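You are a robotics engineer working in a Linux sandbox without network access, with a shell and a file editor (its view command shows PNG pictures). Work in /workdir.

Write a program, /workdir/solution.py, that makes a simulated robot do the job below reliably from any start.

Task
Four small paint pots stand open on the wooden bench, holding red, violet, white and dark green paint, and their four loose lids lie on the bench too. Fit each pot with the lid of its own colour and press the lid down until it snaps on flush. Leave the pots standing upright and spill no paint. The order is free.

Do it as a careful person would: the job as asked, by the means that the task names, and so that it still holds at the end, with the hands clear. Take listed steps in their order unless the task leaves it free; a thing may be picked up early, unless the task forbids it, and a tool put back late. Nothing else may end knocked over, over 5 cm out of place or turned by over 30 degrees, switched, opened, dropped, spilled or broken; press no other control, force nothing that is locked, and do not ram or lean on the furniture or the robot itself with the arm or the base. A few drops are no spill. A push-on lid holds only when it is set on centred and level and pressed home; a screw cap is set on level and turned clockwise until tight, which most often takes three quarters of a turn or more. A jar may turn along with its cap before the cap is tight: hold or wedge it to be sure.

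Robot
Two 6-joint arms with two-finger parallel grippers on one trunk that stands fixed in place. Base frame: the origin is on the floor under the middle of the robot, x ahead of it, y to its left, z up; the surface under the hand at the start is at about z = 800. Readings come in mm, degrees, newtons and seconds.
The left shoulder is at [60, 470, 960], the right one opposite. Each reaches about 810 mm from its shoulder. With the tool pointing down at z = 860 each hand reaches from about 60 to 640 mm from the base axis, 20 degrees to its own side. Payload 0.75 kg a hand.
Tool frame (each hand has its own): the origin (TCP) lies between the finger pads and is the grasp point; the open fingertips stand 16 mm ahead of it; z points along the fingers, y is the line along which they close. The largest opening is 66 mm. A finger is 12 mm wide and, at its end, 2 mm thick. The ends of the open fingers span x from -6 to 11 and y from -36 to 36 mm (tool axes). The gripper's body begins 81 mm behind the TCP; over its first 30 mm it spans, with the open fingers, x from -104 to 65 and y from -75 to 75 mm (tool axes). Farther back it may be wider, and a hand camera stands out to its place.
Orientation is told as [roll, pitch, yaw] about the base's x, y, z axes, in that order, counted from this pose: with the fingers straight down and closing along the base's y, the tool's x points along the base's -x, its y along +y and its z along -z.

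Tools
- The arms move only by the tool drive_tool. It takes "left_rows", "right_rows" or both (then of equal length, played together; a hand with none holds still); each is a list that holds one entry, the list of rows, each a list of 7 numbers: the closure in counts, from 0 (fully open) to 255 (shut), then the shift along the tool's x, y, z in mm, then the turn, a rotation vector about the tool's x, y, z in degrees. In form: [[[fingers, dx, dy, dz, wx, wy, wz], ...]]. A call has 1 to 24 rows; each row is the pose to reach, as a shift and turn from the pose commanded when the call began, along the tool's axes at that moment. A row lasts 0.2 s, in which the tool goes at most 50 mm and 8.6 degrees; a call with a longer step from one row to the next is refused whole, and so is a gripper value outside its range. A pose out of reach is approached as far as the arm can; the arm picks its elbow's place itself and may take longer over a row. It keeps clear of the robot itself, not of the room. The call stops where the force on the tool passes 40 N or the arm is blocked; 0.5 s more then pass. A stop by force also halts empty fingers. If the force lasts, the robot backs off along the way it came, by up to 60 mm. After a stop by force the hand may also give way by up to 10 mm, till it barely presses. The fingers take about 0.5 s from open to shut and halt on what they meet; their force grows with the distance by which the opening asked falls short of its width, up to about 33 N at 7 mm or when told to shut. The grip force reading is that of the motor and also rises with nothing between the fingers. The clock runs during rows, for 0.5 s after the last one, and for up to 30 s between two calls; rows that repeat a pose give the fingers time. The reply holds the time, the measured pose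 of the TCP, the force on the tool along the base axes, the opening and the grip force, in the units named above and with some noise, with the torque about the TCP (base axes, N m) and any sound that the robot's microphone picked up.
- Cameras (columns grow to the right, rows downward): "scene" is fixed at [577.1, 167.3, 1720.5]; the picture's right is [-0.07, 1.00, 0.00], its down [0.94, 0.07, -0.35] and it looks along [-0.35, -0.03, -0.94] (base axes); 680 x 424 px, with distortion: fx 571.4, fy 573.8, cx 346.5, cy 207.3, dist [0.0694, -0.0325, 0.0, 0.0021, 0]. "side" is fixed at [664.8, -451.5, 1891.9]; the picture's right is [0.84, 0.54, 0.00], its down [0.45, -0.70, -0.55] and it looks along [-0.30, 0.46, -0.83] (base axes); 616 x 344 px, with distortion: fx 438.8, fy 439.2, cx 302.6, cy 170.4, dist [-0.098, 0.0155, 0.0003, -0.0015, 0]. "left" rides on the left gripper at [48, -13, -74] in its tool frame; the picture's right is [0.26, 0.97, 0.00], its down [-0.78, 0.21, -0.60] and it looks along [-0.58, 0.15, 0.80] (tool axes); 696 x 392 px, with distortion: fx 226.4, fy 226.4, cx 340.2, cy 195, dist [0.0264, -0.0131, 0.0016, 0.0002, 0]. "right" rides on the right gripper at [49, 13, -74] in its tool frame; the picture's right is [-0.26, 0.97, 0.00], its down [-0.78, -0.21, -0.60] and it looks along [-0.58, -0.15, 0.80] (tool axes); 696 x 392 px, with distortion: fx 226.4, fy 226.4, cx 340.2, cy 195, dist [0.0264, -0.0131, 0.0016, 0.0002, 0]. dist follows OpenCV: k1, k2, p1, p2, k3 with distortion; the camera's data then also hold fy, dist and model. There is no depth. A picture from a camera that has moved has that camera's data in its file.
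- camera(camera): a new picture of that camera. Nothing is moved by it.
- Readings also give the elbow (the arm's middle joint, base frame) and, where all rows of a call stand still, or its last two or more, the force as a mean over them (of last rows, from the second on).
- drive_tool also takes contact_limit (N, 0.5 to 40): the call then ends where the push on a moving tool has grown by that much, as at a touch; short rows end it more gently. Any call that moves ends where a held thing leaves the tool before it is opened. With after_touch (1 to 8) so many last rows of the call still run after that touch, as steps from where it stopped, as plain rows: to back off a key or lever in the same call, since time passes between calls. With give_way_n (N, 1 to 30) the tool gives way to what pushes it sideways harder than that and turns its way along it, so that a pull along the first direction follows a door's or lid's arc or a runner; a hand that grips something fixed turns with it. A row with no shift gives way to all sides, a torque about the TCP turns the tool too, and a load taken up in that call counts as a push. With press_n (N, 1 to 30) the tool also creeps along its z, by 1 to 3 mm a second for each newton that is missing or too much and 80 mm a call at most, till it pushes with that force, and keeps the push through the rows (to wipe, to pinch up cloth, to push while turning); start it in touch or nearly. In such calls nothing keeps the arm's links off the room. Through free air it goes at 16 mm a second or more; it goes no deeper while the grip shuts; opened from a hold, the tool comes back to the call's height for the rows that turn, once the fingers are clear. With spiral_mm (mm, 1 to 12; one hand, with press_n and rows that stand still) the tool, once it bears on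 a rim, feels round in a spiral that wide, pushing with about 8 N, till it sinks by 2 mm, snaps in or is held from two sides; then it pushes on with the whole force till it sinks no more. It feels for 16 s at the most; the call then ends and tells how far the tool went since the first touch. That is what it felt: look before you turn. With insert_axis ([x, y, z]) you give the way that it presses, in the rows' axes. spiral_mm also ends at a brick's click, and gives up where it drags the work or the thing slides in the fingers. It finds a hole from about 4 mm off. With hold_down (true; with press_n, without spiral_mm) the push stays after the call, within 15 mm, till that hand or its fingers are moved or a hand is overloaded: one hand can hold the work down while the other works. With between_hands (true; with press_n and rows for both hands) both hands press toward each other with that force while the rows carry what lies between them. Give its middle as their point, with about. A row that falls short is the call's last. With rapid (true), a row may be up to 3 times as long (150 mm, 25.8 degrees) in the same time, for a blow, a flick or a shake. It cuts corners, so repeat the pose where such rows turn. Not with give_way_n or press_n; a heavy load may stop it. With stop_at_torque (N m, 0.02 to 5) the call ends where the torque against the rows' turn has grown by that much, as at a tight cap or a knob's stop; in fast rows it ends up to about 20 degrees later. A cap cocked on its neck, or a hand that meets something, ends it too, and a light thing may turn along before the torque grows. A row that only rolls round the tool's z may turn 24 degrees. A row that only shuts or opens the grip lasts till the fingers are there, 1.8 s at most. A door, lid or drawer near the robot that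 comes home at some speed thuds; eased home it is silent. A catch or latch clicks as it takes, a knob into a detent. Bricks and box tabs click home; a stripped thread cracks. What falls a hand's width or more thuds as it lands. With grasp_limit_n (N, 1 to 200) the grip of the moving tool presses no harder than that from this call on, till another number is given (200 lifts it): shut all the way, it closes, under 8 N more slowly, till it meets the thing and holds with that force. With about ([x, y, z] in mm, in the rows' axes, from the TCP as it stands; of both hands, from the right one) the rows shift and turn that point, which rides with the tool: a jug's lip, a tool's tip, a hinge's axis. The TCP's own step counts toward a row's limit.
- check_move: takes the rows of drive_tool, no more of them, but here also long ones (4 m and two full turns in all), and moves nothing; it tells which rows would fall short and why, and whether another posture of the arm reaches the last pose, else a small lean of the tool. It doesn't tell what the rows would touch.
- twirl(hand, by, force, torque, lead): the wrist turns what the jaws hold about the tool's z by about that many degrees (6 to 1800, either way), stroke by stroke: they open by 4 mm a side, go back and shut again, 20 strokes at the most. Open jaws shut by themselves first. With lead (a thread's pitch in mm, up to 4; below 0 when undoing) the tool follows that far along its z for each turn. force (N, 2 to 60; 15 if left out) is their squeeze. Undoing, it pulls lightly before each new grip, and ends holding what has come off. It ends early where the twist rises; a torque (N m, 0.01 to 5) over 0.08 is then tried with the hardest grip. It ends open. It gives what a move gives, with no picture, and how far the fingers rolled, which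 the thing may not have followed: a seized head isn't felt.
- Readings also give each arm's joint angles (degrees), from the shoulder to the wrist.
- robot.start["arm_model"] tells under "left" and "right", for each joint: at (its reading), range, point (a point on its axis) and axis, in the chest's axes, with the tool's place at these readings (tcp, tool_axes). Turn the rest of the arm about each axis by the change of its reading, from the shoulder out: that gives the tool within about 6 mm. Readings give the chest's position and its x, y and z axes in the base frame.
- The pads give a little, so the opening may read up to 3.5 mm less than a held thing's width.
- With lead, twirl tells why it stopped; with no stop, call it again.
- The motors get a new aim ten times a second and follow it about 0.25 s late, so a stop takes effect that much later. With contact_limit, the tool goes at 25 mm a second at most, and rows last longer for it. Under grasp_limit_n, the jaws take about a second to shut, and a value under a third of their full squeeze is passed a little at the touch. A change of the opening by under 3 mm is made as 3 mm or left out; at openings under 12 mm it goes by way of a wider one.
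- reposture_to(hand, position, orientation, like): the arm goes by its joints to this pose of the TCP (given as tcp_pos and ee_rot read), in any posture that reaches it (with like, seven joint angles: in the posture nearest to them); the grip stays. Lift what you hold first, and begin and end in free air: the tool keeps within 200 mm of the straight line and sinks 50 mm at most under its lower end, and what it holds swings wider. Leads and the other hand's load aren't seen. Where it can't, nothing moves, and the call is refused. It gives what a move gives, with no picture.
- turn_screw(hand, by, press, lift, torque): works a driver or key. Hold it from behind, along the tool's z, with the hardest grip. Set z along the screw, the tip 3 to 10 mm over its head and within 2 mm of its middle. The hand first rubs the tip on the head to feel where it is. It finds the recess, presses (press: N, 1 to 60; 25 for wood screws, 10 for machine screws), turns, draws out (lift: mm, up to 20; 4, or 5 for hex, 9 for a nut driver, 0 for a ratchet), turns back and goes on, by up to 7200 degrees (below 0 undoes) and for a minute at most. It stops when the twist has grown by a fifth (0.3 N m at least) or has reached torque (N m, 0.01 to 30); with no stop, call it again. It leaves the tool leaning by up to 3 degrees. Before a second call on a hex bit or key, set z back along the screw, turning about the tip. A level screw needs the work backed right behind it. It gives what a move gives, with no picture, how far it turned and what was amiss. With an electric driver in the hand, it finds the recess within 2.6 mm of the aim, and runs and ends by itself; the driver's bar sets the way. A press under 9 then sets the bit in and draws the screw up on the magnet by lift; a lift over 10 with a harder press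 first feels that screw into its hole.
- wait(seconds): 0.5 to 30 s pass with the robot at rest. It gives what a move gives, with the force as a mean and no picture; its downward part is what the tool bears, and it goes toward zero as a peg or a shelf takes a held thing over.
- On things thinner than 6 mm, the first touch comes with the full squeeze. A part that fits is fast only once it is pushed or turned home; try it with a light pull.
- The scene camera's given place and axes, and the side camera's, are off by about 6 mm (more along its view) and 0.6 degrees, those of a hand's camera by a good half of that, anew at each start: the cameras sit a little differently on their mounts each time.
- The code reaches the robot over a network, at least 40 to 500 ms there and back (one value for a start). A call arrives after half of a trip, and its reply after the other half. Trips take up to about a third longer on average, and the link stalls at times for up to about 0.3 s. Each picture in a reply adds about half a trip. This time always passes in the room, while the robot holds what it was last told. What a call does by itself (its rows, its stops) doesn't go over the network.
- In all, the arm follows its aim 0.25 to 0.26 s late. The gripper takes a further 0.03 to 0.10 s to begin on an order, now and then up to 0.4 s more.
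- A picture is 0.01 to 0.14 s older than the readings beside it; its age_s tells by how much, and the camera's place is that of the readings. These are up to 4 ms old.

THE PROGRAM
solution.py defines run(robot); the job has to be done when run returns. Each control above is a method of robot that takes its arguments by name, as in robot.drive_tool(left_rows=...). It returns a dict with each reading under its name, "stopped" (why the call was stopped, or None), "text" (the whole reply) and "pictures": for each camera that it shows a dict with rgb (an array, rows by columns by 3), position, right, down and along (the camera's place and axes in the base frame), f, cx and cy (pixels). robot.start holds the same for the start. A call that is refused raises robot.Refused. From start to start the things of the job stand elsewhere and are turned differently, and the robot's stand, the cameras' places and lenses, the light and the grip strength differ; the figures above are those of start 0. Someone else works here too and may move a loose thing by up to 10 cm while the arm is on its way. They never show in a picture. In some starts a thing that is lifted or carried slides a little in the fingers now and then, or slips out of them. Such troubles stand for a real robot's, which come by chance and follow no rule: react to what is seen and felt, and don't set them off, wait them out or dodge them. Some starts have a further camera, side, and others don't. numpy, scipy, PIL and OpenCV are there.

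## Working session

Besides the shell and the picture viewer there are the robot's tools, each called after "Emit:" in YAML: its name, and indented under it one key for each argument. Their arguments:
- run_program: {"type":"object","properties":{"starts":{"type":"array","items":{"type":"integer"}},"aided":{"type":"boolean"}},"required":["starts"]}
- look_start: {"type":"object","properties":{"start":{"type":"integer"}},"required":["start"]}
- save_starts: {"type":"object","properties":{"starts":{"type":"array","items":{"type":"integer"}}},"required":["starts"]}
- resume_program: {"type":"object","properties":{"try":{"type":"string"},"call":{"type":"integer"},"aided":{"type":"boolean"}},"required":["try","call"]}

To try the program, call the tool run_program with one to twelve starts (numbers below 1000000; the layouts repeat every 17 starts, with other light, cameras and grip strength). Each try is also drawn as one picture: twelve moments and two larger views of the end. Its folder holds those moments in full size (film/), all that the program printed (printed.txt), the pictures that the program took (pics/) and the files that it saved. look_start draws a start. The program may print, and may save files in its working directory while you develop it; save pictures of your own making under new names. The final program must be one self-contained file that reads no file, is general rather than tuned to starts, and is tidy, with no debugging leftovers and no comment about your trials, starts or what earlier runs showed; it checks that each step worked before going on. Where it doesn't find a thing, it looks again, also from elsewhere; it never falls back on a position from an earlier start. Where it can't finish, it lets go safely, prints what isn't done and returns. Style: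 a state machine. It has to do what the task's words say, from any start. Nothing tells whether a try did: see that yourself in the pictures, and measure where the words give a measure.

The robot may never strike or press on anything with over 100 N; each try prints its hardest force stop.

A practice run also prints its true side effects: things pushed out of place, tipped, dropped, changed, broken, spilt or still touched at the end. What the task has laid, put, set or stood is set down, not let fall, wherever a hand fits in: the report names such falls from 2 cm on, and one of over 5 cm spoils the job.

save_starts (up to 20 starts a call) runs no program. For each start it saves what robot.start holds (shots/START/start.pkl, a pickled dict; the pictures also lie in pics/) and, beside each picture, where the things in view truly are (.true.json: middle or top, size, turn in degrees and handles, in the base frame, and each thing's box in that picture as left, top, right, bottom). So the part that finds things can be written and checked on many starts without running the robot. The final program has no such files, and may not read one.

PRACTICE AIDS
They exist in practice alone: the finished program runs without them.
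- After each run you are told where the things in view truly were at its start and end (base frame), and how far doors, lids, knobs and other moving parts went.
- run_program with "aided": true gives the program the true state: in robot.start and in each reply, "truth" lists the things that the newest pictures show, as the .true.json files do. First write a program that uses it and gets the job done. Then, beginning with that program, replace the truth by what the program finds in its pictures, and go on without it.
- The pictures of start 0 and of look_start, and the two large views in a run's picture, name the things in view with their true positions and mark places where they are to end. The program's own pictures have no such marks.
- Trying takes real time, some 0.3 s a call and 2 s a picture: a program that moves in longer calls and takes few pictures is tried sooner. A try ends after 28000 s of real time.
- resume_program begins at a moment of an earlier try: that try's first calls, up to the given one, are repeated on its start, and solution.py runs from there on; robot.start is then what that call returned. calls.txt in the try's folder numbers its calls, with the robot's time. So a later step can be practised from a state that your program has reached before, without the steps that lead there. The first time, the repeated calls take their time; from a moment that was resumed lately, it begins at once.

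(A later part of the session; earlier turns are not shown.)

View /tmp/z.png

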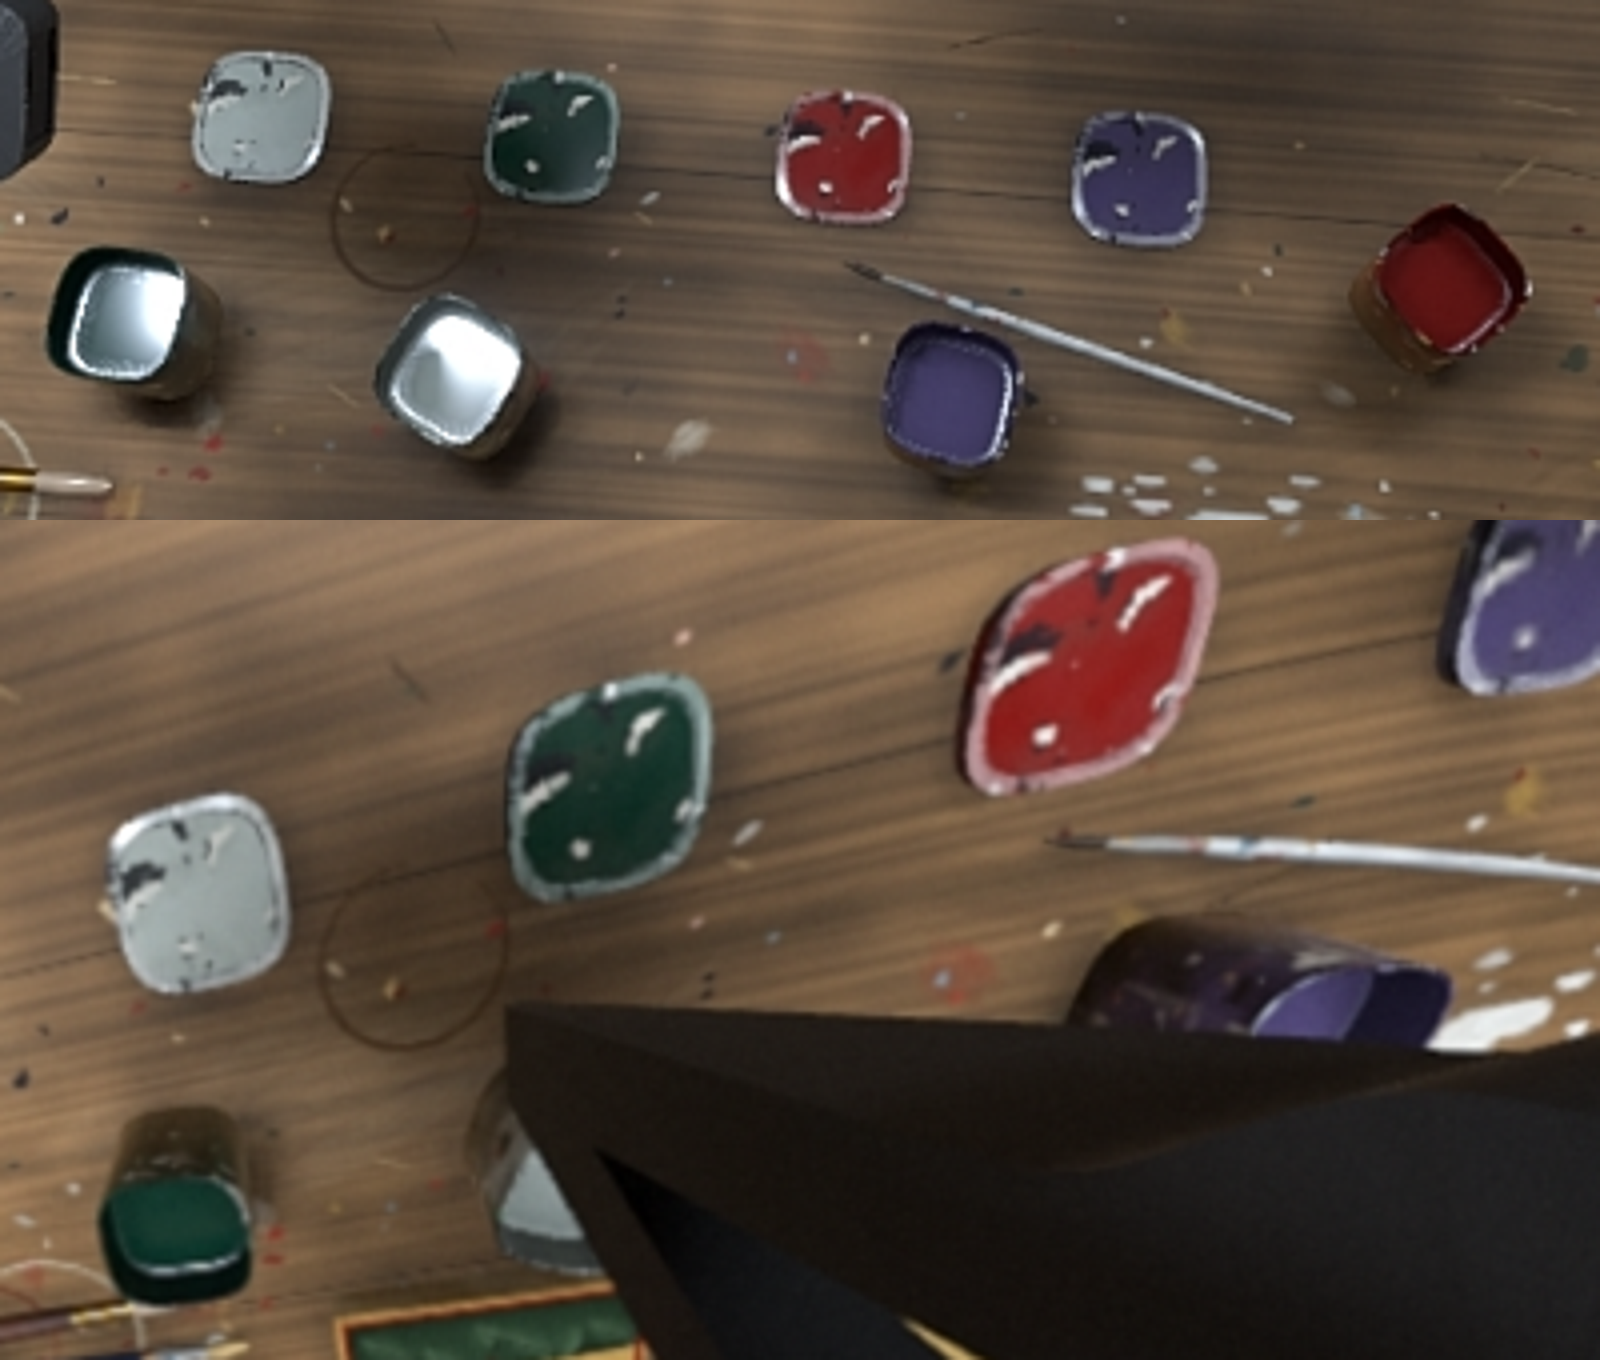

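View /tmp/h.png

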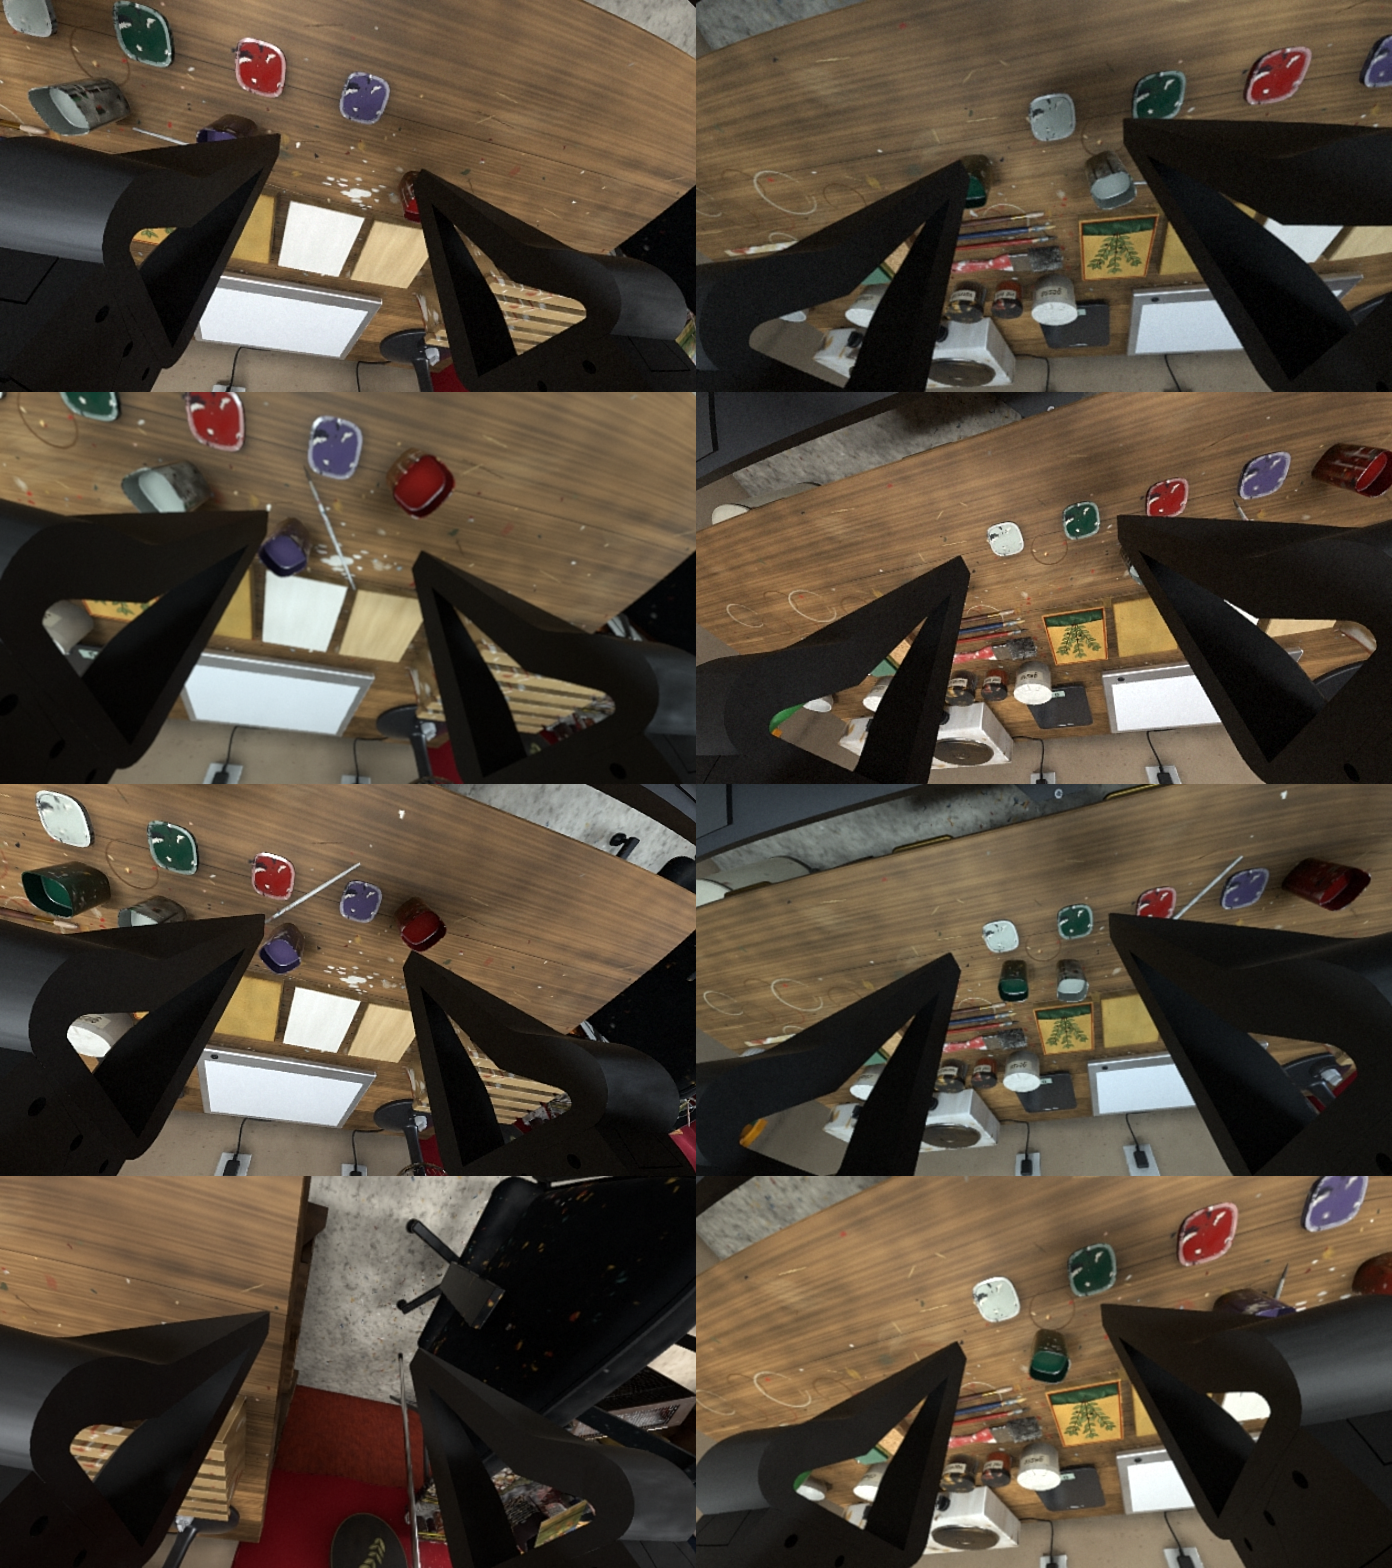

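```bash
mkdir -p /workdir/dev && cd /workdir && cat > dev/base.py <<'E'
import numpy as np, pickle, time, cv2
from scipy.spatial.transform import Rotation as Rot
R0=np.diag([-1.,1.,-1.])
def rpy2R(r): return Rot.from_euler('xyz',r,degrees=True).as_matrix()@R0
def R2rpy(R): return Rot.from_matrix(R@R0).as_euler('xyz',degrees=True)
class X:
    def __init__(s,robot):
        s.r=robot; s.last=robot.start; s.log=[]; s.grip={'left':0,'right':0}; s.shots=[]
    def pose(s,h): return np.array(s.last[h+'_tcp_pos']),rpy2R(s.last[h+'_ee_rot'])
    def show(s,h,tag=''):
        l=s.last
        print(tag,'t',l['t'],l[h+'_tcp_pos'],l[h+'_ee_rot'],'F',l[h+'_contact_force'],'w',l[h+'_gripper_width'],l[h+'_gripper_force'],'stop',l['stopped'],list(l['pictures']),{k:v for k,v in l.items() if 'sound' in k or 'hear' in k})
    def drive(s,h,rows,**k):
        s.last=s.r.drive_tool(**{h+'_rows':[[[float(v) for v in r] for r in rows]]},**k); return s.last
    def rel(s,h,dp,dR=None,step=25,astep=6,hold=0,**k):
        p,R=s.pose(h)
        d=R.T@np.array(dp,float); w=np.zeros(3) if dR is None else R.T@Rot.from_matrix(dR).as_rotvec(degrees=True)
        n=int(max(1,np.ceil(np.linalg.norm(d)/step),np.ceil(np.linalg.norm(w)/astep)))
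        n=min(n,24-hold)
        rows=[[s.grip[h],*(d*i/n),*(w*i/n)] for i in range(1,n+1)]
        rows+= [rows[-1]]*hold
        return s.drive(h,rows,**k)
    def goto(s,h,P,Rt,it=3,tol=0.7,v=True,**k):
        for i in range(it):
            p,R=s.pose(h)
            e=np.array(P)-p; a=np.degrees(Rot.from_matrix(Rt@R.T).magnitude())
            if np.linalg.norm(e)<tol and a<0.5: break
            s.rel(h,e,Rt@R.T,**k)
            if v: s.show(h,' goto %s'%np.round(P,1))
    def shot(s,c,tag=''):
        r=s.r.camera(camera=c); s.last=r
        s.shots.append((tag,c,r)); return r
    def save(s): pickle.dump({'start':s.r.start,'shots':s.shots},open('log.pkl','wb'))
E
cat > dev/e1.py <<'E'
def run(robot):
    x=X(robot); h='left'
    try:
        print(list(robot.start))
        for P,r in [([300,270,1000],[0,0,0]),([370,270,950],[0,0,0]),([370,270,880],[0,0,0]),([370,270,850],[0,0,0]),([467,197,950],[0,0,-9]),([467,197,900],[0,0,-9]),([500,197,900],[0,0,-9]),([500,197,960],[0,20,-9]),([467,197,900],[0,-25,-9]),([411,381,900],[0,0,42])]:
            x.goto(h,P,rpy2R(r),it=4)
            t=time.time(); x.shot(h,str(P)); print('shot',time.time()-t); x.show(h)
        print(x.last['text'])
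        x.shot('scene'); x.shot('side')
        print(robot.check_move(left_rows=[[[0,-300,-200,0,0,0,0]]]))
    finally: x.save()
E
cat dev/base.py dev/e1.py > solution.py
```

```text
(no output)
```

Emit:
run_program:
  starts: [0]
  aided: true

```text
start 0: the program crashed; ended at 5 s after 5 calls; force stops 0; side effects: none; picture: runs/002_start0/film.png
truly, at the start (base frame, mm): red paint pot middle [411.0, 381.0, 830.0], turned -138.0 degrees; violet paint pot middle [467.0, 197.0, 830.0], turned 81.0 degrees; white paint pot middle [472.0, 10.0, 830.0], turned 154.0 degrees; dark green paint pot middle [460.0, -117.0, 830.0], turned -94.0 degrees; white pot lid middle [370.0, -90.0, 804.0], turned -90.0 degrees; dark green pot lid middle [370.0, 30.0, 804.0], turned -90.0 degrees; red pot lid middle [370.0, 150.0, 804.0], turned -90.0 degrees; violet pot lid middle [370.0, 270.0, 804.0], turned -90.0 degrees; agate burnisher middle [518.0, -210.0, 806.0], turned 90.0 degrees; fine brush middle [436.0, 242.0, 803.0], turned -105.0 degrees; varnish brush middle [547.0, -223.0, 806.0], turned 90.0 degrees; bole brush middle [575.0, -220.0, 805.0], turned 90.0 degrees; finished olive panel middle [615.0, -15.0, 809.0], turned -92.0 degrees; flat gesso brush middle [625.0, -220.0, 808.0], turned 90.0 degrees; gilded panel middle [615.0, 125.0, 809.0], turned -89.0 degrees; gesso lid middle [725.0, -140.0, 858.0], turned -90.0 degrees
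truly, at the end (base frame, mm): red paint pot middle [411.0, 381.0, 830.0], turned -138.0 degrees; violet paint pot middle [467.0, 197.0, 830.0], turned 81.0 degrees; white paint pot middle [472.0, 10.0, 830.0], turned 154.0 degrees; dark green paint pot middle [460.0, -117.0, 830.0], turned -94.0 degrees; violet pot lid middle [370.0, 270.0, 804.0], turned -90.0 degrees; white pot lid middle [370.0, -90.0, 804.0], turned -90.0 degrees; red pot lid middle [370.0, 150.0, 804.0], turned -90.0 degrees; fine brush middle [436.0, 242.0, 803.0], turned -105.0 degrees; dark green pot lid middle [370.0, 30.0, 804.0], turned -90.0 degrees; agate burnisher middle [518.0, -210.0, 806.0], turned 90.0 degrees; varnish brush middle [547.0, -223.0, 806.0], turned 90.0 degrees; bole brush middle [575.0, -220.0, 805.0], turned 90.0 degrees; finished olive panel middle [615.0, -15.0, 809.0], turned -92.0 degrees; gessoed panel middle [615.0, 265.0, 809.0], turned -91.0 degrees; flat gesso brush middle [625.0, -220.0, 808.0], turned 90.0 degrees; bare lime panel middle [615.0, 405.0, 809.0], turned -88.0 degrees
['stopped', 'text', 't', 'left_tcp_pos', 'left_ee_rot', 'left_contact_force', 'left_moment', 'left_gripper_width', 'left_gripper_force', 'left_joint angles', 'left_elbow', 'right_tcp_pos', 'right_ee_rot', 'right_contact_force', 'right_moment', 'right_gripper_width', 'right_gripper_force', 'right_joint angles', 'right_elbow', 'chest position', 'chest axes', 'truth', 'pictures', 'arm_model']
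 goto [ 300  270 1000] t 1.9 [300.3, 267.6, 997.7] [0.6, 1.0, 0.2] F [11.0, -9.9, 1.7] w 65.9 0.0 stop None [] {}
 goto [ 300  270 1000] t 2.8 [300.0, 270.3, 999.1] [-0.2, -0.2, -0.3] F [9.8, -10.1, 3.3] w 65.9 0.0 stop None [] {}
 goto [ 300  270 1000] t 3.7 [299.4, 271.2, 999.0] [-0.1, -0.1, -0.2] F [5.7, -5.8, -4.0] w 65.9 0.1 stop None [] {}
 goto [ 300  270 1000] t 4.6 [299.0, 271.5, 999.3] [0.0, 0.0, 0.0] F [-1.5, 1.8, -7.9] w 65.9 0.0 stop None [] {}
shot 0.7087316513061523
Traceback (most recent call last):
  File "solution.py", line 40, in run
    t=time.time(); x.shot(h,str(P)); print('shot',time.time()-t); x.show(h)
                                                                  ~~~~~~^^^
  File "solution.py", line 12, in show
    print(tag,'t',l['t'],l[h+'_tcp_pos'],l[h+'_ee_rot'],'F',l[h+'_contact_force'],'w',l[h+'_gripper_width'],l[h+'_gripper_force'],'stop',l['stopped'],list(l['pictures']),{k:v for k,v in l.items() if 'sound' in k or 'hear' in k})
                  ~^^^^^
KeyError: 't'
```

```bash
cd /workdir; ls -R runs/002_start0; cat runs/002_start0/calls.txt; python3 -c "
import pickle
d=pickle.load(open('runs/002_start0/log.pkl','rb'))
r=d['shots'][0][2]
for k,v in r.items():
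    if k=='pictures': print({c:{a:(b if a!='rgb' else 0) for a,b in p.items()} for c,p in v.items()})
    else: print(k,str(v)[:1500])
"
```

```text
runs/002_start0:
calls.txt
film
film.png
log.pkl
pics
printed.txt
solution.py

runs/002_start0/film:
00_0s.png
01_0s.png
02_0s.png
03_0s.png
04_0s.png
05_0s.png
06_5s.png
07_5s.png
08_5s.png
09_5s.png
10_5s.png
11_5s.png

runs/002_start0/pics:
000_left.json
000_left.png
000_right.json
000_right.png
000_scene.json
000_scene.png
000_side.json
000_side.png
005_left.json
005_left.png
1 1.9 s drive_tool
2 2.8 s drive_tool
3 3.7 s drive_tool
4 4.6 s drive_tool
5 4.8 s camera
stopped None
text taken
taken 
truth [{'name': 'red paint pot', 'centre': [411.0, 381.0, 830.0], 'size': [49.0, 49.0, 60.0], 'yaw': -138.0, 'tilt': 0, 'foot_top_z': [800.0, 860.0]}, {'name': 'violet paint pot', 'centre': [467.0, 197.0, 830.0], 'size': [49.0, 49.0, 60.0], 'yaw': 81.0, 'tilt': 0, 'foot_top_z': [800.0, 860.0]}, {'name': 'white paint pot', 'centre': [472.0, 10.0, 830.0], 'size': [49.0, 49.0, 60.0], 'yaw': 154.0, 'tilt': 0, 'foot_top_z': [800.0, 860.0]}, {'name': 'dark green paint pot', 'centre': [460.0, -117.0, 830.0], 'size': [49.0, 49.0, 60.0], 'yaw': -94.0, 'tilt': 0, 'foot_top_z': [800.0, 860.0]}, {'name': 'violet pot lid', 'centre': [370.0, 270.0, 804.0], 'size': [54.0, 54.0, 7.0], 'yaw': -90.0, 'tilt': 0, 'foot_top_z': [800.0, 807.0]}, {'name': 'white pot lid', 'centre': [370.0, -90.0, 804.0], 'size': [54.0, 54.0, 7.0], 'yaw': -90.0, 'tilt': 0, 'foot_top_z': [800.0, 807.0]}, {'name': 'red pot lid', 'centre': [370.0, 150.0, 804.0], 'size': [54.0, 54.0, 7.0], 'yaw': -90.0, 'tilt': 0, 'foot_top_z': [800.0, 807.0]}, {'name': 'fine brush', 'centre': [436.0, 242.0, 803.0], 'size': [186.0, 6.0, 6.0], 'yaw': -105.0, 'tilt': 30, 'foot_top_z': [798.0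, 807.0]}, {'name': 'dark green pot lid', 'centre': [370.0, 30.0, 804.0], 'size': [54.0, 54.0, 7.0], 'yaw': -90.0, 'tilt': 0, 'foot_top_z': [800.0, 807.0]}, {'name': 'agate burnisher', 'centre': [518.0, -210.0, 806.0], 'size': [176.0, 12.0, 12.0], 'yaw': 90.0, 'tilt': 1, 'foot_top_z': [799.0, 813.0]}, {'name': 'varnish brush', 'centre': [547.0, -223.0, 806.0
{'left': {'position': array([ 250. ,  257.8, 1072.8]), 'right': array([-2.582e-01,  9.661e-01,  1.000e-04]), 'down': array([0.7758, 0.2073, 0.5959]), 'along': array([ 0.5756,  0.154 , -0.8031]), 'f': 226.4, 'cx': 340.2, 'cy': 195.0, 'fy': 226.4, 'dist': array([ 0.0264, -0.0131,  0.0016,  0.0002,  0.    ]), 'model': 'radial', 'age_s': 0.037, 'rgb': 0}}
```

```bash
cd /workdir; sed -i "s/r=s.r.camera(camera=c); s.last=r/r=s.r.camera(camera=c); r['read']={k:v for k,v in s.last.items() if k not in ('pictures','truth','arm_model')}/" dev/base.py; cat dev/base.py dev/e1.py > solution.py
```

```text
(no output)
```

Emit:
run_program:
  starts: [0]
  aided: true

```text
start 0: the program ran to its end; ended at 47 s after 51 calls; force stops 0; side effects: none; picture: runs/003_start0/film.png
truly, at the start (base frame, mm): red paint pot middle [411.0, 381.0, 830.0], turned -138.0 degrees; violet paint pot middle [467.0, 197.0, 830.0], turned 81.0 degrees; white paint pot middle [472.0, 10.0, 830.0], turned 154.0 degrees; dark green paint pot middle [460.0, -117.0, 830.0], turned -94.0 degrees; white pot lid middle [370.0, -90.0, 804.0], turned -90.0 degrees; dark green pot lid middle [370.0, 30.0, 804.0], turned -90.0 degrees; red pot lid middle [370.0, 150.0, 804.0], turned -90.0 degrees; violet pot lid middle [370.0, 270.0, 804.0], turned -90.0 degrees; agate burnisher middle [518.0, -210.0, 806.0], turned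 90.0 degrees; fine brush middle [436.0, 242.0, 803.0], turned -105.0 degrees; varnish brush middle [547.0, -223.0, 806.0], turned 90.0 degrees; bole brush middle [575.0, -220.0, 805.0], turned 90.0 degrees; finished olive panel middle [615.0, -15.0, 809.0], turned -92.0 degrees; flat gesso brush middle [625.0, -220.0, 808.0], turned 90.0 degrees; gilded panel middle [615.0, 125.0, 809.0], turned -89.0 degrees; gesso lid middle [725.0, -140.0, 858.0], turned -90.0 degrees
truly, at the end (base frame, mm): red paint pot middle [411.0, 381.0, 830.0], turned -138.0 degrees; violet paint pot middle [467.0, 197.0, 830.0], turned 81.0 degrees; white paint pot middle [472.0, 10.0, 830.0], turned 154.0 degrees; dark green paint pot middle [460.0, -117.0, 830.0], turned -94.0 degrees; violet pot lid middle [370.0, 270.0, 804.0], turned -90.0 degrees; fine brush middle [436.0, 242.0, 803.0], turned -105.0 degrees; bare lime panel middle [615.0, 405.0, 809.0], turned -88.0 degrees; white pot lid middle [370.0, -90.0, 804.0], turned -90.0 degrees; gessoed panel middle [615.0, 265.0, 809.0], turned -91.0 degrees; red pot lid middle [370.0, 150.0, 804.0], turned -90.0 degrees; dark green pot lid middle [370.0, 30.0, 804.0], turned -90.0 degrees; agate burnisher middle [518.0, -210.0, 806.0], turned 90.0 degrees; drying rack middle [630.0, 620.0, 850.0], turned -90.0 degrees; varnish brush middle [547.0, -223.0, 806.0], turned 90.0 degrees; gilded panel middle [615.0, 125.0, 809.0], turned -89.0 degrees; bole brush middle [575.0, -220.0, 805.0], turned 90.0 degrees
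truly, parts that move: light box power button slides from 0 (shut) to 2 (open) mm: -0 at the start, -0 to -0 on the way, -0 at the end
rom here)', 'left hand would fall short': 'row 1 (row 1: the arm is stretched; short by 123.0 mm and 0.0 degrees; no clear posture reaches the last pose from here)', 'truth': [{'name': 'red paint pot', 'centre': [411.0, 381.0, 830.0], 'size': [49.0, 49.0, 60.0], 'yaw': -138.0, 'tilt': 0, 'foot_top_z': [800.0, 860.0]}, {'name': 'violet paint pot', 'centre': [467.0, 197.0, 830.0], 'size': [49.0, 49.0, 60.0], 'yaw': 81.0, 'tilt': 0, 'foot_top_z': [800.0, 860.0]}, {'name': 'white paint pot', 'centre': [472.0, 10.0, 830.0], 'size': [49.0, 49.0, 60.0], 'yaw': 154.0, 'tilt': 0, 'foot_top_z': [800.0, 860.0]}, {'name': 'dark green paint pot', 'centre': [460.0, -117.0, 830.0], 'size': [49.0, 49.0, 60.0], 'yaw': -94.0, 'tilt': 0, 'foot_top_z': [800.0, 860.0]}, {'name': 'violet pot lid', 'centre': [370.0, 270.0, 804.0], 'size': [54.0, 54.0, 7.0], 'yaw': -90.0, 'tilt': 0, 'foot_top_z': [800.0, 807.0]}, {'name': 'fine brush', 'centre': [436.0, 242.0, 803.0], 'size': [186.0, 6.0, 6.0], 'yaw': -105.0, 'tilt': 30, 'foot_top_z': [798.0, 807.0]}, {'name': 'bare lime panel', 'centre': [615.0, 405.0, 809.0], 'size': [120.0, 160.0, 18.0], 'yaw': -88.0, 'tilt': 0, 'foot_top_z': [800.0, 818.0]}, {'name': 'white pot lid', 'centre': [370.0, -90.0, 804.0], 'size': [54.0, 54.0, 7.0], 'yaw': -90.0, 'tilt': 0, 'foot_top_z': [800.0, 807.0]}, {'name': 'gessoed panel', 'centre': [615.0, 265.0, 809.0], 'size': [120.0, 160.0, 18.0], 'yaw': -91.0, 'tilt': 0, 'foot_top_z': [800.0, 818.0]}, {'name': 'red pot lid', 'centre': [370.0, 150.0, 804.0], 'size': [54.0, 54.0, 7.0], 'yaw': -90.0, 'tilt': 0, 'foot_top_z': [800.0, 807.0]}, {'name': 'dark green pot lid', 'centre': [370.0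, 30.0, 804.0], 'size': [54.0, 54.0, 7.0], 'yaw': -90.0, 'tilt': 0, 'foot_top_z': [800.0, 807.0]}, {'name': 'agate burnisher', 'centre': [518.0, -210.0, 806.0], 'size': [176.0, 12.0, 12.0], 'yaw': 90.0, 'tilt': 1, 'foot_top_z': [799.0, 813.0]}, {'name': 'drying rack', 'centre': [630.0, 620.0, 850.0], 'size': [240.0, 200.0, 100.0], 'yaw': -90.0, 'tilt': 0, 'foot_top_z': [800.0, 900.0]}, {'name': 'varnish brush', 'centre': [547.0, -223.0, 806.0], 'size': [225.0, 12.0, 12.0], 'yaw': 90.0, 'tilt': 1, 'foot_top_z': [798.0, 813.0]}, {'name': 'gilded panel', 'centre': [615.0, 125.0, 809.0], 'size': [120.0, 160.0, 18.0], 'yaw': -89.0, 'tilt': 0, 'foot_top_z': [800.0, 818.0]}, {'name': 'bole brush', 'centre': [575.0, -220.0, 805.0], 'size': [220.0, 11.0, 11.0], 'yaw': 90.0, 'tilt': 1, 'foot_top_z': [799.0, 812.0]}], 'pictures': {}}
```

```bash
cd /workdir; cut -c1-260 runs/003_start0/printed.txt; cat > dev/mont.py <<'E'
import sys,glob
from PIL import Image, ImageDraw
def mont(files,out,cols=2,scale=1):
    ims=[Image.open(f).convert('RGB') for f in files]
    w=int(max(i.width for i in ims)*scale);h=int(max(i.height for i in ims)*scale)
    M=Image.new('RGB',(w*cols,h*((len(ims)+cols-1)//cols)))
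    for i,(f,im) in enumerate(zip(files,ims)):
        im=im.resize((int(im.width*scale),int(im.height*scale)),Image.BICUBIC); ImageDraw.Draw(im).text((4,4),f.split('/')[-1],fill=(255,255,0))
        M.paste(im,(w*(i%cols),h*(i//cols)))
    M.save(out)
if __name__=='__main__':
    mont(sys.argv[4:],sys.argv[1],int(sys.argv[2]),float(sys.argv[3]))
E
python3 dev/mont.py /tmp/m.png 2 1 $(ls runs/003_start0/pics/*left.png | tail -n +2)
```

```text
['stopped', 'text', 't', 'left_tcp_pos', 'left_ee_rot', 'left_contact_force', 'left_moment', 'left_gripper_width', 'left_gripper_force', 'left_joint angles', 'left_elbow', 'right_tcp_pos', 'right_ee_rot', 'right_contact_force', 'right_moment', 'right_gripper_w
 goto [ 300  270 1000] t 1.9 [300.3, 267.2, 997.7] [0.6, 1.0, 0.1] F [10.9, -9.9, 1.8] w 65.9 0.0 stop None [] {}
 goto [ 300  270 1000] t 2.8 [299.7, 270.0, 999.0] [-0.1, -0.1, 0.0] F [9.6, -10.5, 3.3] w 65.9 0.0 stop None [] {}
 goto [ 300  270 1000] t 3.7 [299.9, 270.4, 999.1] [-0.1, -0.1, 0.1] F [8.2, -7.9, 0.0] w 65.9 0.0 stop None [] {}
 goto [ 300  270 1000] t 4.6 [299.8, 270.5, 999.2] [-0.1, -0.1, 0.1] F [5.9, -7.1, -2.3] w 65.9 0.1 stop None [] {}
shot 0.6800978183746338
 t 4.6 [299.8, 270.5, 999.2] [-0.1, -0.1, 0.1] F [5.9, -7.1, -2.3] w 65.9 0.1 stop None [] {}
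 goto [370 270 950] t 6.4 [367.4, 272.8, 958.0] [-0.5, -0.6, -0.1] F [-10.9, 5.6, -1.6] w 65.9 0.1 stop None [] {}
 goto [370 270 950] t 7.4 [371.6, 270.9, 950.9] [-0.1, 0.0, -0.1] F [-11.5, 8.5, -1.6] w 65.9 0.1 stop None [] {}
 goto [370 270 950] t 8.2 [371.3, 270.2, 950.2] [-0.1, 0.1, -0.1] F [-7.7, 7.0, 0.9] w 65.9 0.1 stop None [] {}
 goto [370 270 950] t 9.2 [371.0, 269.0, 950.1] [-0.1, 0.1, -0.1] F [-1.9, 3.1, 2.7] w 65.9 0.1 stop None [] {}
shot 0.6433022022247314
 t 9.2 [371.0, 269.0, 950.1] [-0.1, 0.1, -0.1] F [-1.9, 3.1, 2.7] w 65.9 0.1 stop None [] {}
 goto [370 270 880] t 10.9 [370.4, 268.1, 884.2] [-0.3, -0.6, 0.0] F [1.4, -1.0, 6.8] w 65.9 0.0 stop None [] {}
 goto [370 270 880] t 11.8 [370.1, 268.4, 879.4] [-0.1, -0.3, 0.0] F [-0.1, -2.2, 5.8] w 65.9 0.0 stop None [] {}
 goto [370 270 880] t 12.7 [370.6, 269.6, 878.7] [-0.1, -0.2, 0.1] F [-0.7, -0.8, 3.6] w 65.9 0.0 stop None [] {}
 goto [370 270 880] t 13.7 [369.2, 271.4, 878.5] [0.1, 0.3, 0.0] F [-4.2, 1.6, 2.3] w 65.9 0.0 stop None [] {}
shot 0.6158995628356934
 t 13.7 [369.2, 271.4, 878.5] [0.1, 0.3, 0.0] F [-4.2, 1.6, 2.3] w 65.9 0.0 stop None [] {}
 goto [370 270 850] t 15.1 [370.5, 270.6, 852.0] [0.2, 0.2, 0.1] F [2.3, 0.5, 5.3] w 65.9 0.1 stop None [] {}
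 goto [370 270 850] t 16.0 [369.8, 270.5, 848.7] [0.1, -0.1, 0.1] F [3.6, 0.1, 5.5] w 65.9 0.1 stop None [] {}
 goto [370 270 850] t 16.9 [369.6, 270.5, 848.5] [0.1, -0.1, 0.1] F [-3.6, 2.0, 3.7] w 65.9 0.0 stop None [] {}
 goto [370 270 850] t 17.8 [368.4, 270.1, 848.5] [0.0, 0.3, -0.3] F [-8.4, 5.0, 0.5] w 65.9 0.0 stop None [] {}
shot 0.60117506980896
 t 17.8 [368.4, 270.1, 848.5] [0.0, 0.3, -0.3] F [-8.4, 5.0, 0.5] w 65.9 0.0 stop None [] {}
 goto [467 197 950] t 20.3 [465.3, 200.0, 949.7] [0.0, 0.1, -8.3] F [-14.8, 10.8, -3.9] w 65.9 0.1 stop None [] {}
 goto [467 197 950] t 21.2 [468.1, 196.5, 950.2] [0.0, 0.1, -9.2] F [-16.2, 11.8, -3.9] w 65.9 0.1 stop None [] {}
 goto [467 197 950] t 22.1 [468.0, 196.0, 950.2] [0.0, 0.1, -9.3] F [-8.3, 6.7, -0.3] w 65.9 0.1 stop None [] {}
 goto [467 197 950] t 23.0 [468.3, 195.4, 948.9] [0.0, 0.0, -9.3] F [6.9, -2.2, 5.1] w 65.9 0.1 stop None [] {}
shot 0.6012363433837891
 t 23.0 [468.3, 195.4, 948.9] [0.0, 0.0, -9.3] F [6.9, -2.2, 5.1] w 65.9 0.1 stop None [] {}
 goto [467 197 900] t 24.4 [467.1, 196.3, 905.6] [-0.1, -0.3, -9.0] F [2.0, -1.0, 5.1] w 65.9 0.1 stop None [] {}
 goto [467 197 900] t 25.3 [466.6, 196.4, 899.9] [-0.1, -0.3, -9.0] F [1.8, -1.5, 6.6] w 65.9 0.0 stop None [] {}
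 goto [467 197 900] t 26.2 [465.4, 197.4, 895.6] [0.2, 0.4, -9.0] F [-14.1, 9.0, -1.9] w 65.9 0.0 stop None [] {}
 goto [467 197 900] t 27.1 [465.8, 197.2, 897.3] [0.3, 0.4, -9.0] F [-10.1, 7.5, -1.5] w 65.9 0.1 stop None [] {}
shot 0.7836182117462158
 t 27.1 [465.8, 197.2, 897.3] [0.3, 0.4, -9.0] F [-10.1, 7.5, -1.5] w 65.9 0.1 stop None [] {}
 goto [500 197 900] t 28.5 [500.2, 196.7, 902.7] [0.0, -0.2, -9.0] F [-17.4, 10.8, -1.2] w 65.9 0.0 stop None [] {}
 goto [500 197 900] t 29.4 [501.1, 196.5, 901.3] [0.0, -0.1, -9.0] F [-10.0, 6.3, 1.4] w 65.9 0.1 stop None [] {}
 goto [500 197 900] t 30.4 [501.3, 196.4, 899.9] [0.0, -0.2, -9.0] F [4.1, -3.0, 5.8] w 65.9 0.0 stop None [] {}
 goto [500 197 900] t 31.3 [500.4, 197.2, 898.8] [-0.1, 0.1, -9.0] F [-8.5, 4.7, 0.2] w 65.9 0.0 stop None [] {}
shot 0.6335012912750244
 t 31.3 [500.4, 197.2, 898.8] [-0.1, 0.1, -9.0] F [-8.5, 4.7, 0.2] w 65.9 0.0 stop None [] {}
 goto [500 197 960] t 33.2 [500.1, 199.0, 955.3] [0.0, 18.7, -8.9] F [-12.0, 5.9, -0.9] w 65.9 0.1 stop None [] {}
 goto [500 197 960] t 34.2 [499.2, 199.2, 949.7] [0.2, 19.6, -8.8] F [-6.4, 3.5, -1.8] w 65.9 0.2 stop None [] {}
 goto [500 197 960] t 35.2 [498.6, 199.5, 958.0] [-0.1, 19.0, -9.1] F [-8.6, 4.8, 0.1] w 65.9 0.0 stop None [] {}
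 goto [500 197 960] t 36.1 [498.7, 199.6, 957.9] [-0.1, 19.0, -9.1] F [-2.9, 1.9, 1.2] w 65.9 0.1 stop None [] {}
shot 0.608781099319458
 t 36.1 [498.7, 199.6, 957.9] [-0.1, 19.0, -9.1] F [-2.9, 1.9, 1.2] w 65.9 0.1 stop None [] {}
 goto [467 197 900] t 38.8 [466.1, 199.3, 886.3] [0.9, -22.7, -8.8] F [13.9, -10.6, -3.5] w 65.9 0.0 stop None [] {}
 goto [467 197 900] t 39.7 [466.6, 197.1, 899.6] [0.1, -25.2, -9.3] F [13.6, -10.6, -2.0] w 65.9 0.1 stop None [] {}
shot 0.5951690673828125
 t 39.7 [466.6, 197.1, 899.6] [0.1, -25.2, -9.3] F [13.6, -10.6, -2.0] w 65.9 0.1 stop None [] {}
 goto [411 381 900] t 42.7 [411.8, 376.3, 900.0] [-1.3, 0.3, 41.3] F [14.6, -3.4, -4.6] w 65.9 0.0 stop None [] {}
 goto [411 381 900] t 43.6 [409.3, 381.5, 900.0] [-0.2, 0.3, 42.2] F [5.3, -2.2, -5.6] w 65.9 0.0 stop None [] {}
 goto [411 381 900] t 44.5 [409.4, 382.7, 901.1] [0.1, 0.1, 42.2] F [-3.0, 2.1, -7.3] w 65.9 0.1 stop None [] {}
 goto [411 381 900] t 45.4 [411.0, 382.6, 902.3] [0.0, -0.2, 42.3] F [-5.8, 2.3, -5.0] w 65.9 0.0 stop None [] {}
shot 0.7649333477020264
 t 45.4 [411.0, 382.6, 902.3] [0.0, -0.2, 42.3] F [-5.8, 2.3, -5.0] w 65.9 0.0 stop None [] {}
t: 45.4
left_tcp_pos: [411.0, 382.6, 902.3]
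left_ee_rot: [0.0, -0.2, 42.3]
left_contact_force: [-5.8, 2.3, -5.0]
left_moment: [-0.14, -0.22, 0.04]
left_gripper_width: 65.9
left_gripper_force: 0.0
left_joint angles: [14.1, 7.9, 0.0, 111.5, -0.2, 60.6, 56.4]
left_elbow: [157.0, 446.1, 1248.9]
right_tcp_pos: [347.1, -73.2, 1039.5]
right_ee_rot: [-0.6, 0.3, 0.0]
right_contact_force: [-1.0, -0.2, 0.2]
right_moment: [0.01, 0.02, -0.01]
right_gripper_width: 65.9
right_gripper_force: 0.0
right_joint angles: [54.2, 28.4, 0.0, 53.3, -0.1, 99.0, 54.1]
right_elbow: [174.1, -312.0, 1196.1]
left joints allow a turn about the tool's z of: [230.0, -110.0]
chest position: [0.2, -0.1, 960.2]
chest axes: [[1.0, 0.0, 0.0], [0.0, 1.0, 0.0], [0.0, 0.0, 1.0]]
{'stopped': None, 'text': 'left hand would fall short: row 1 (row 1: the arm is stretched; short by 123.0 mm and 0.0 degrees; no clear posture reaches the last pose from here)', 'left hand would fall short': 'row 1 (row 1: the arm is stretched; short by 123.0 
```

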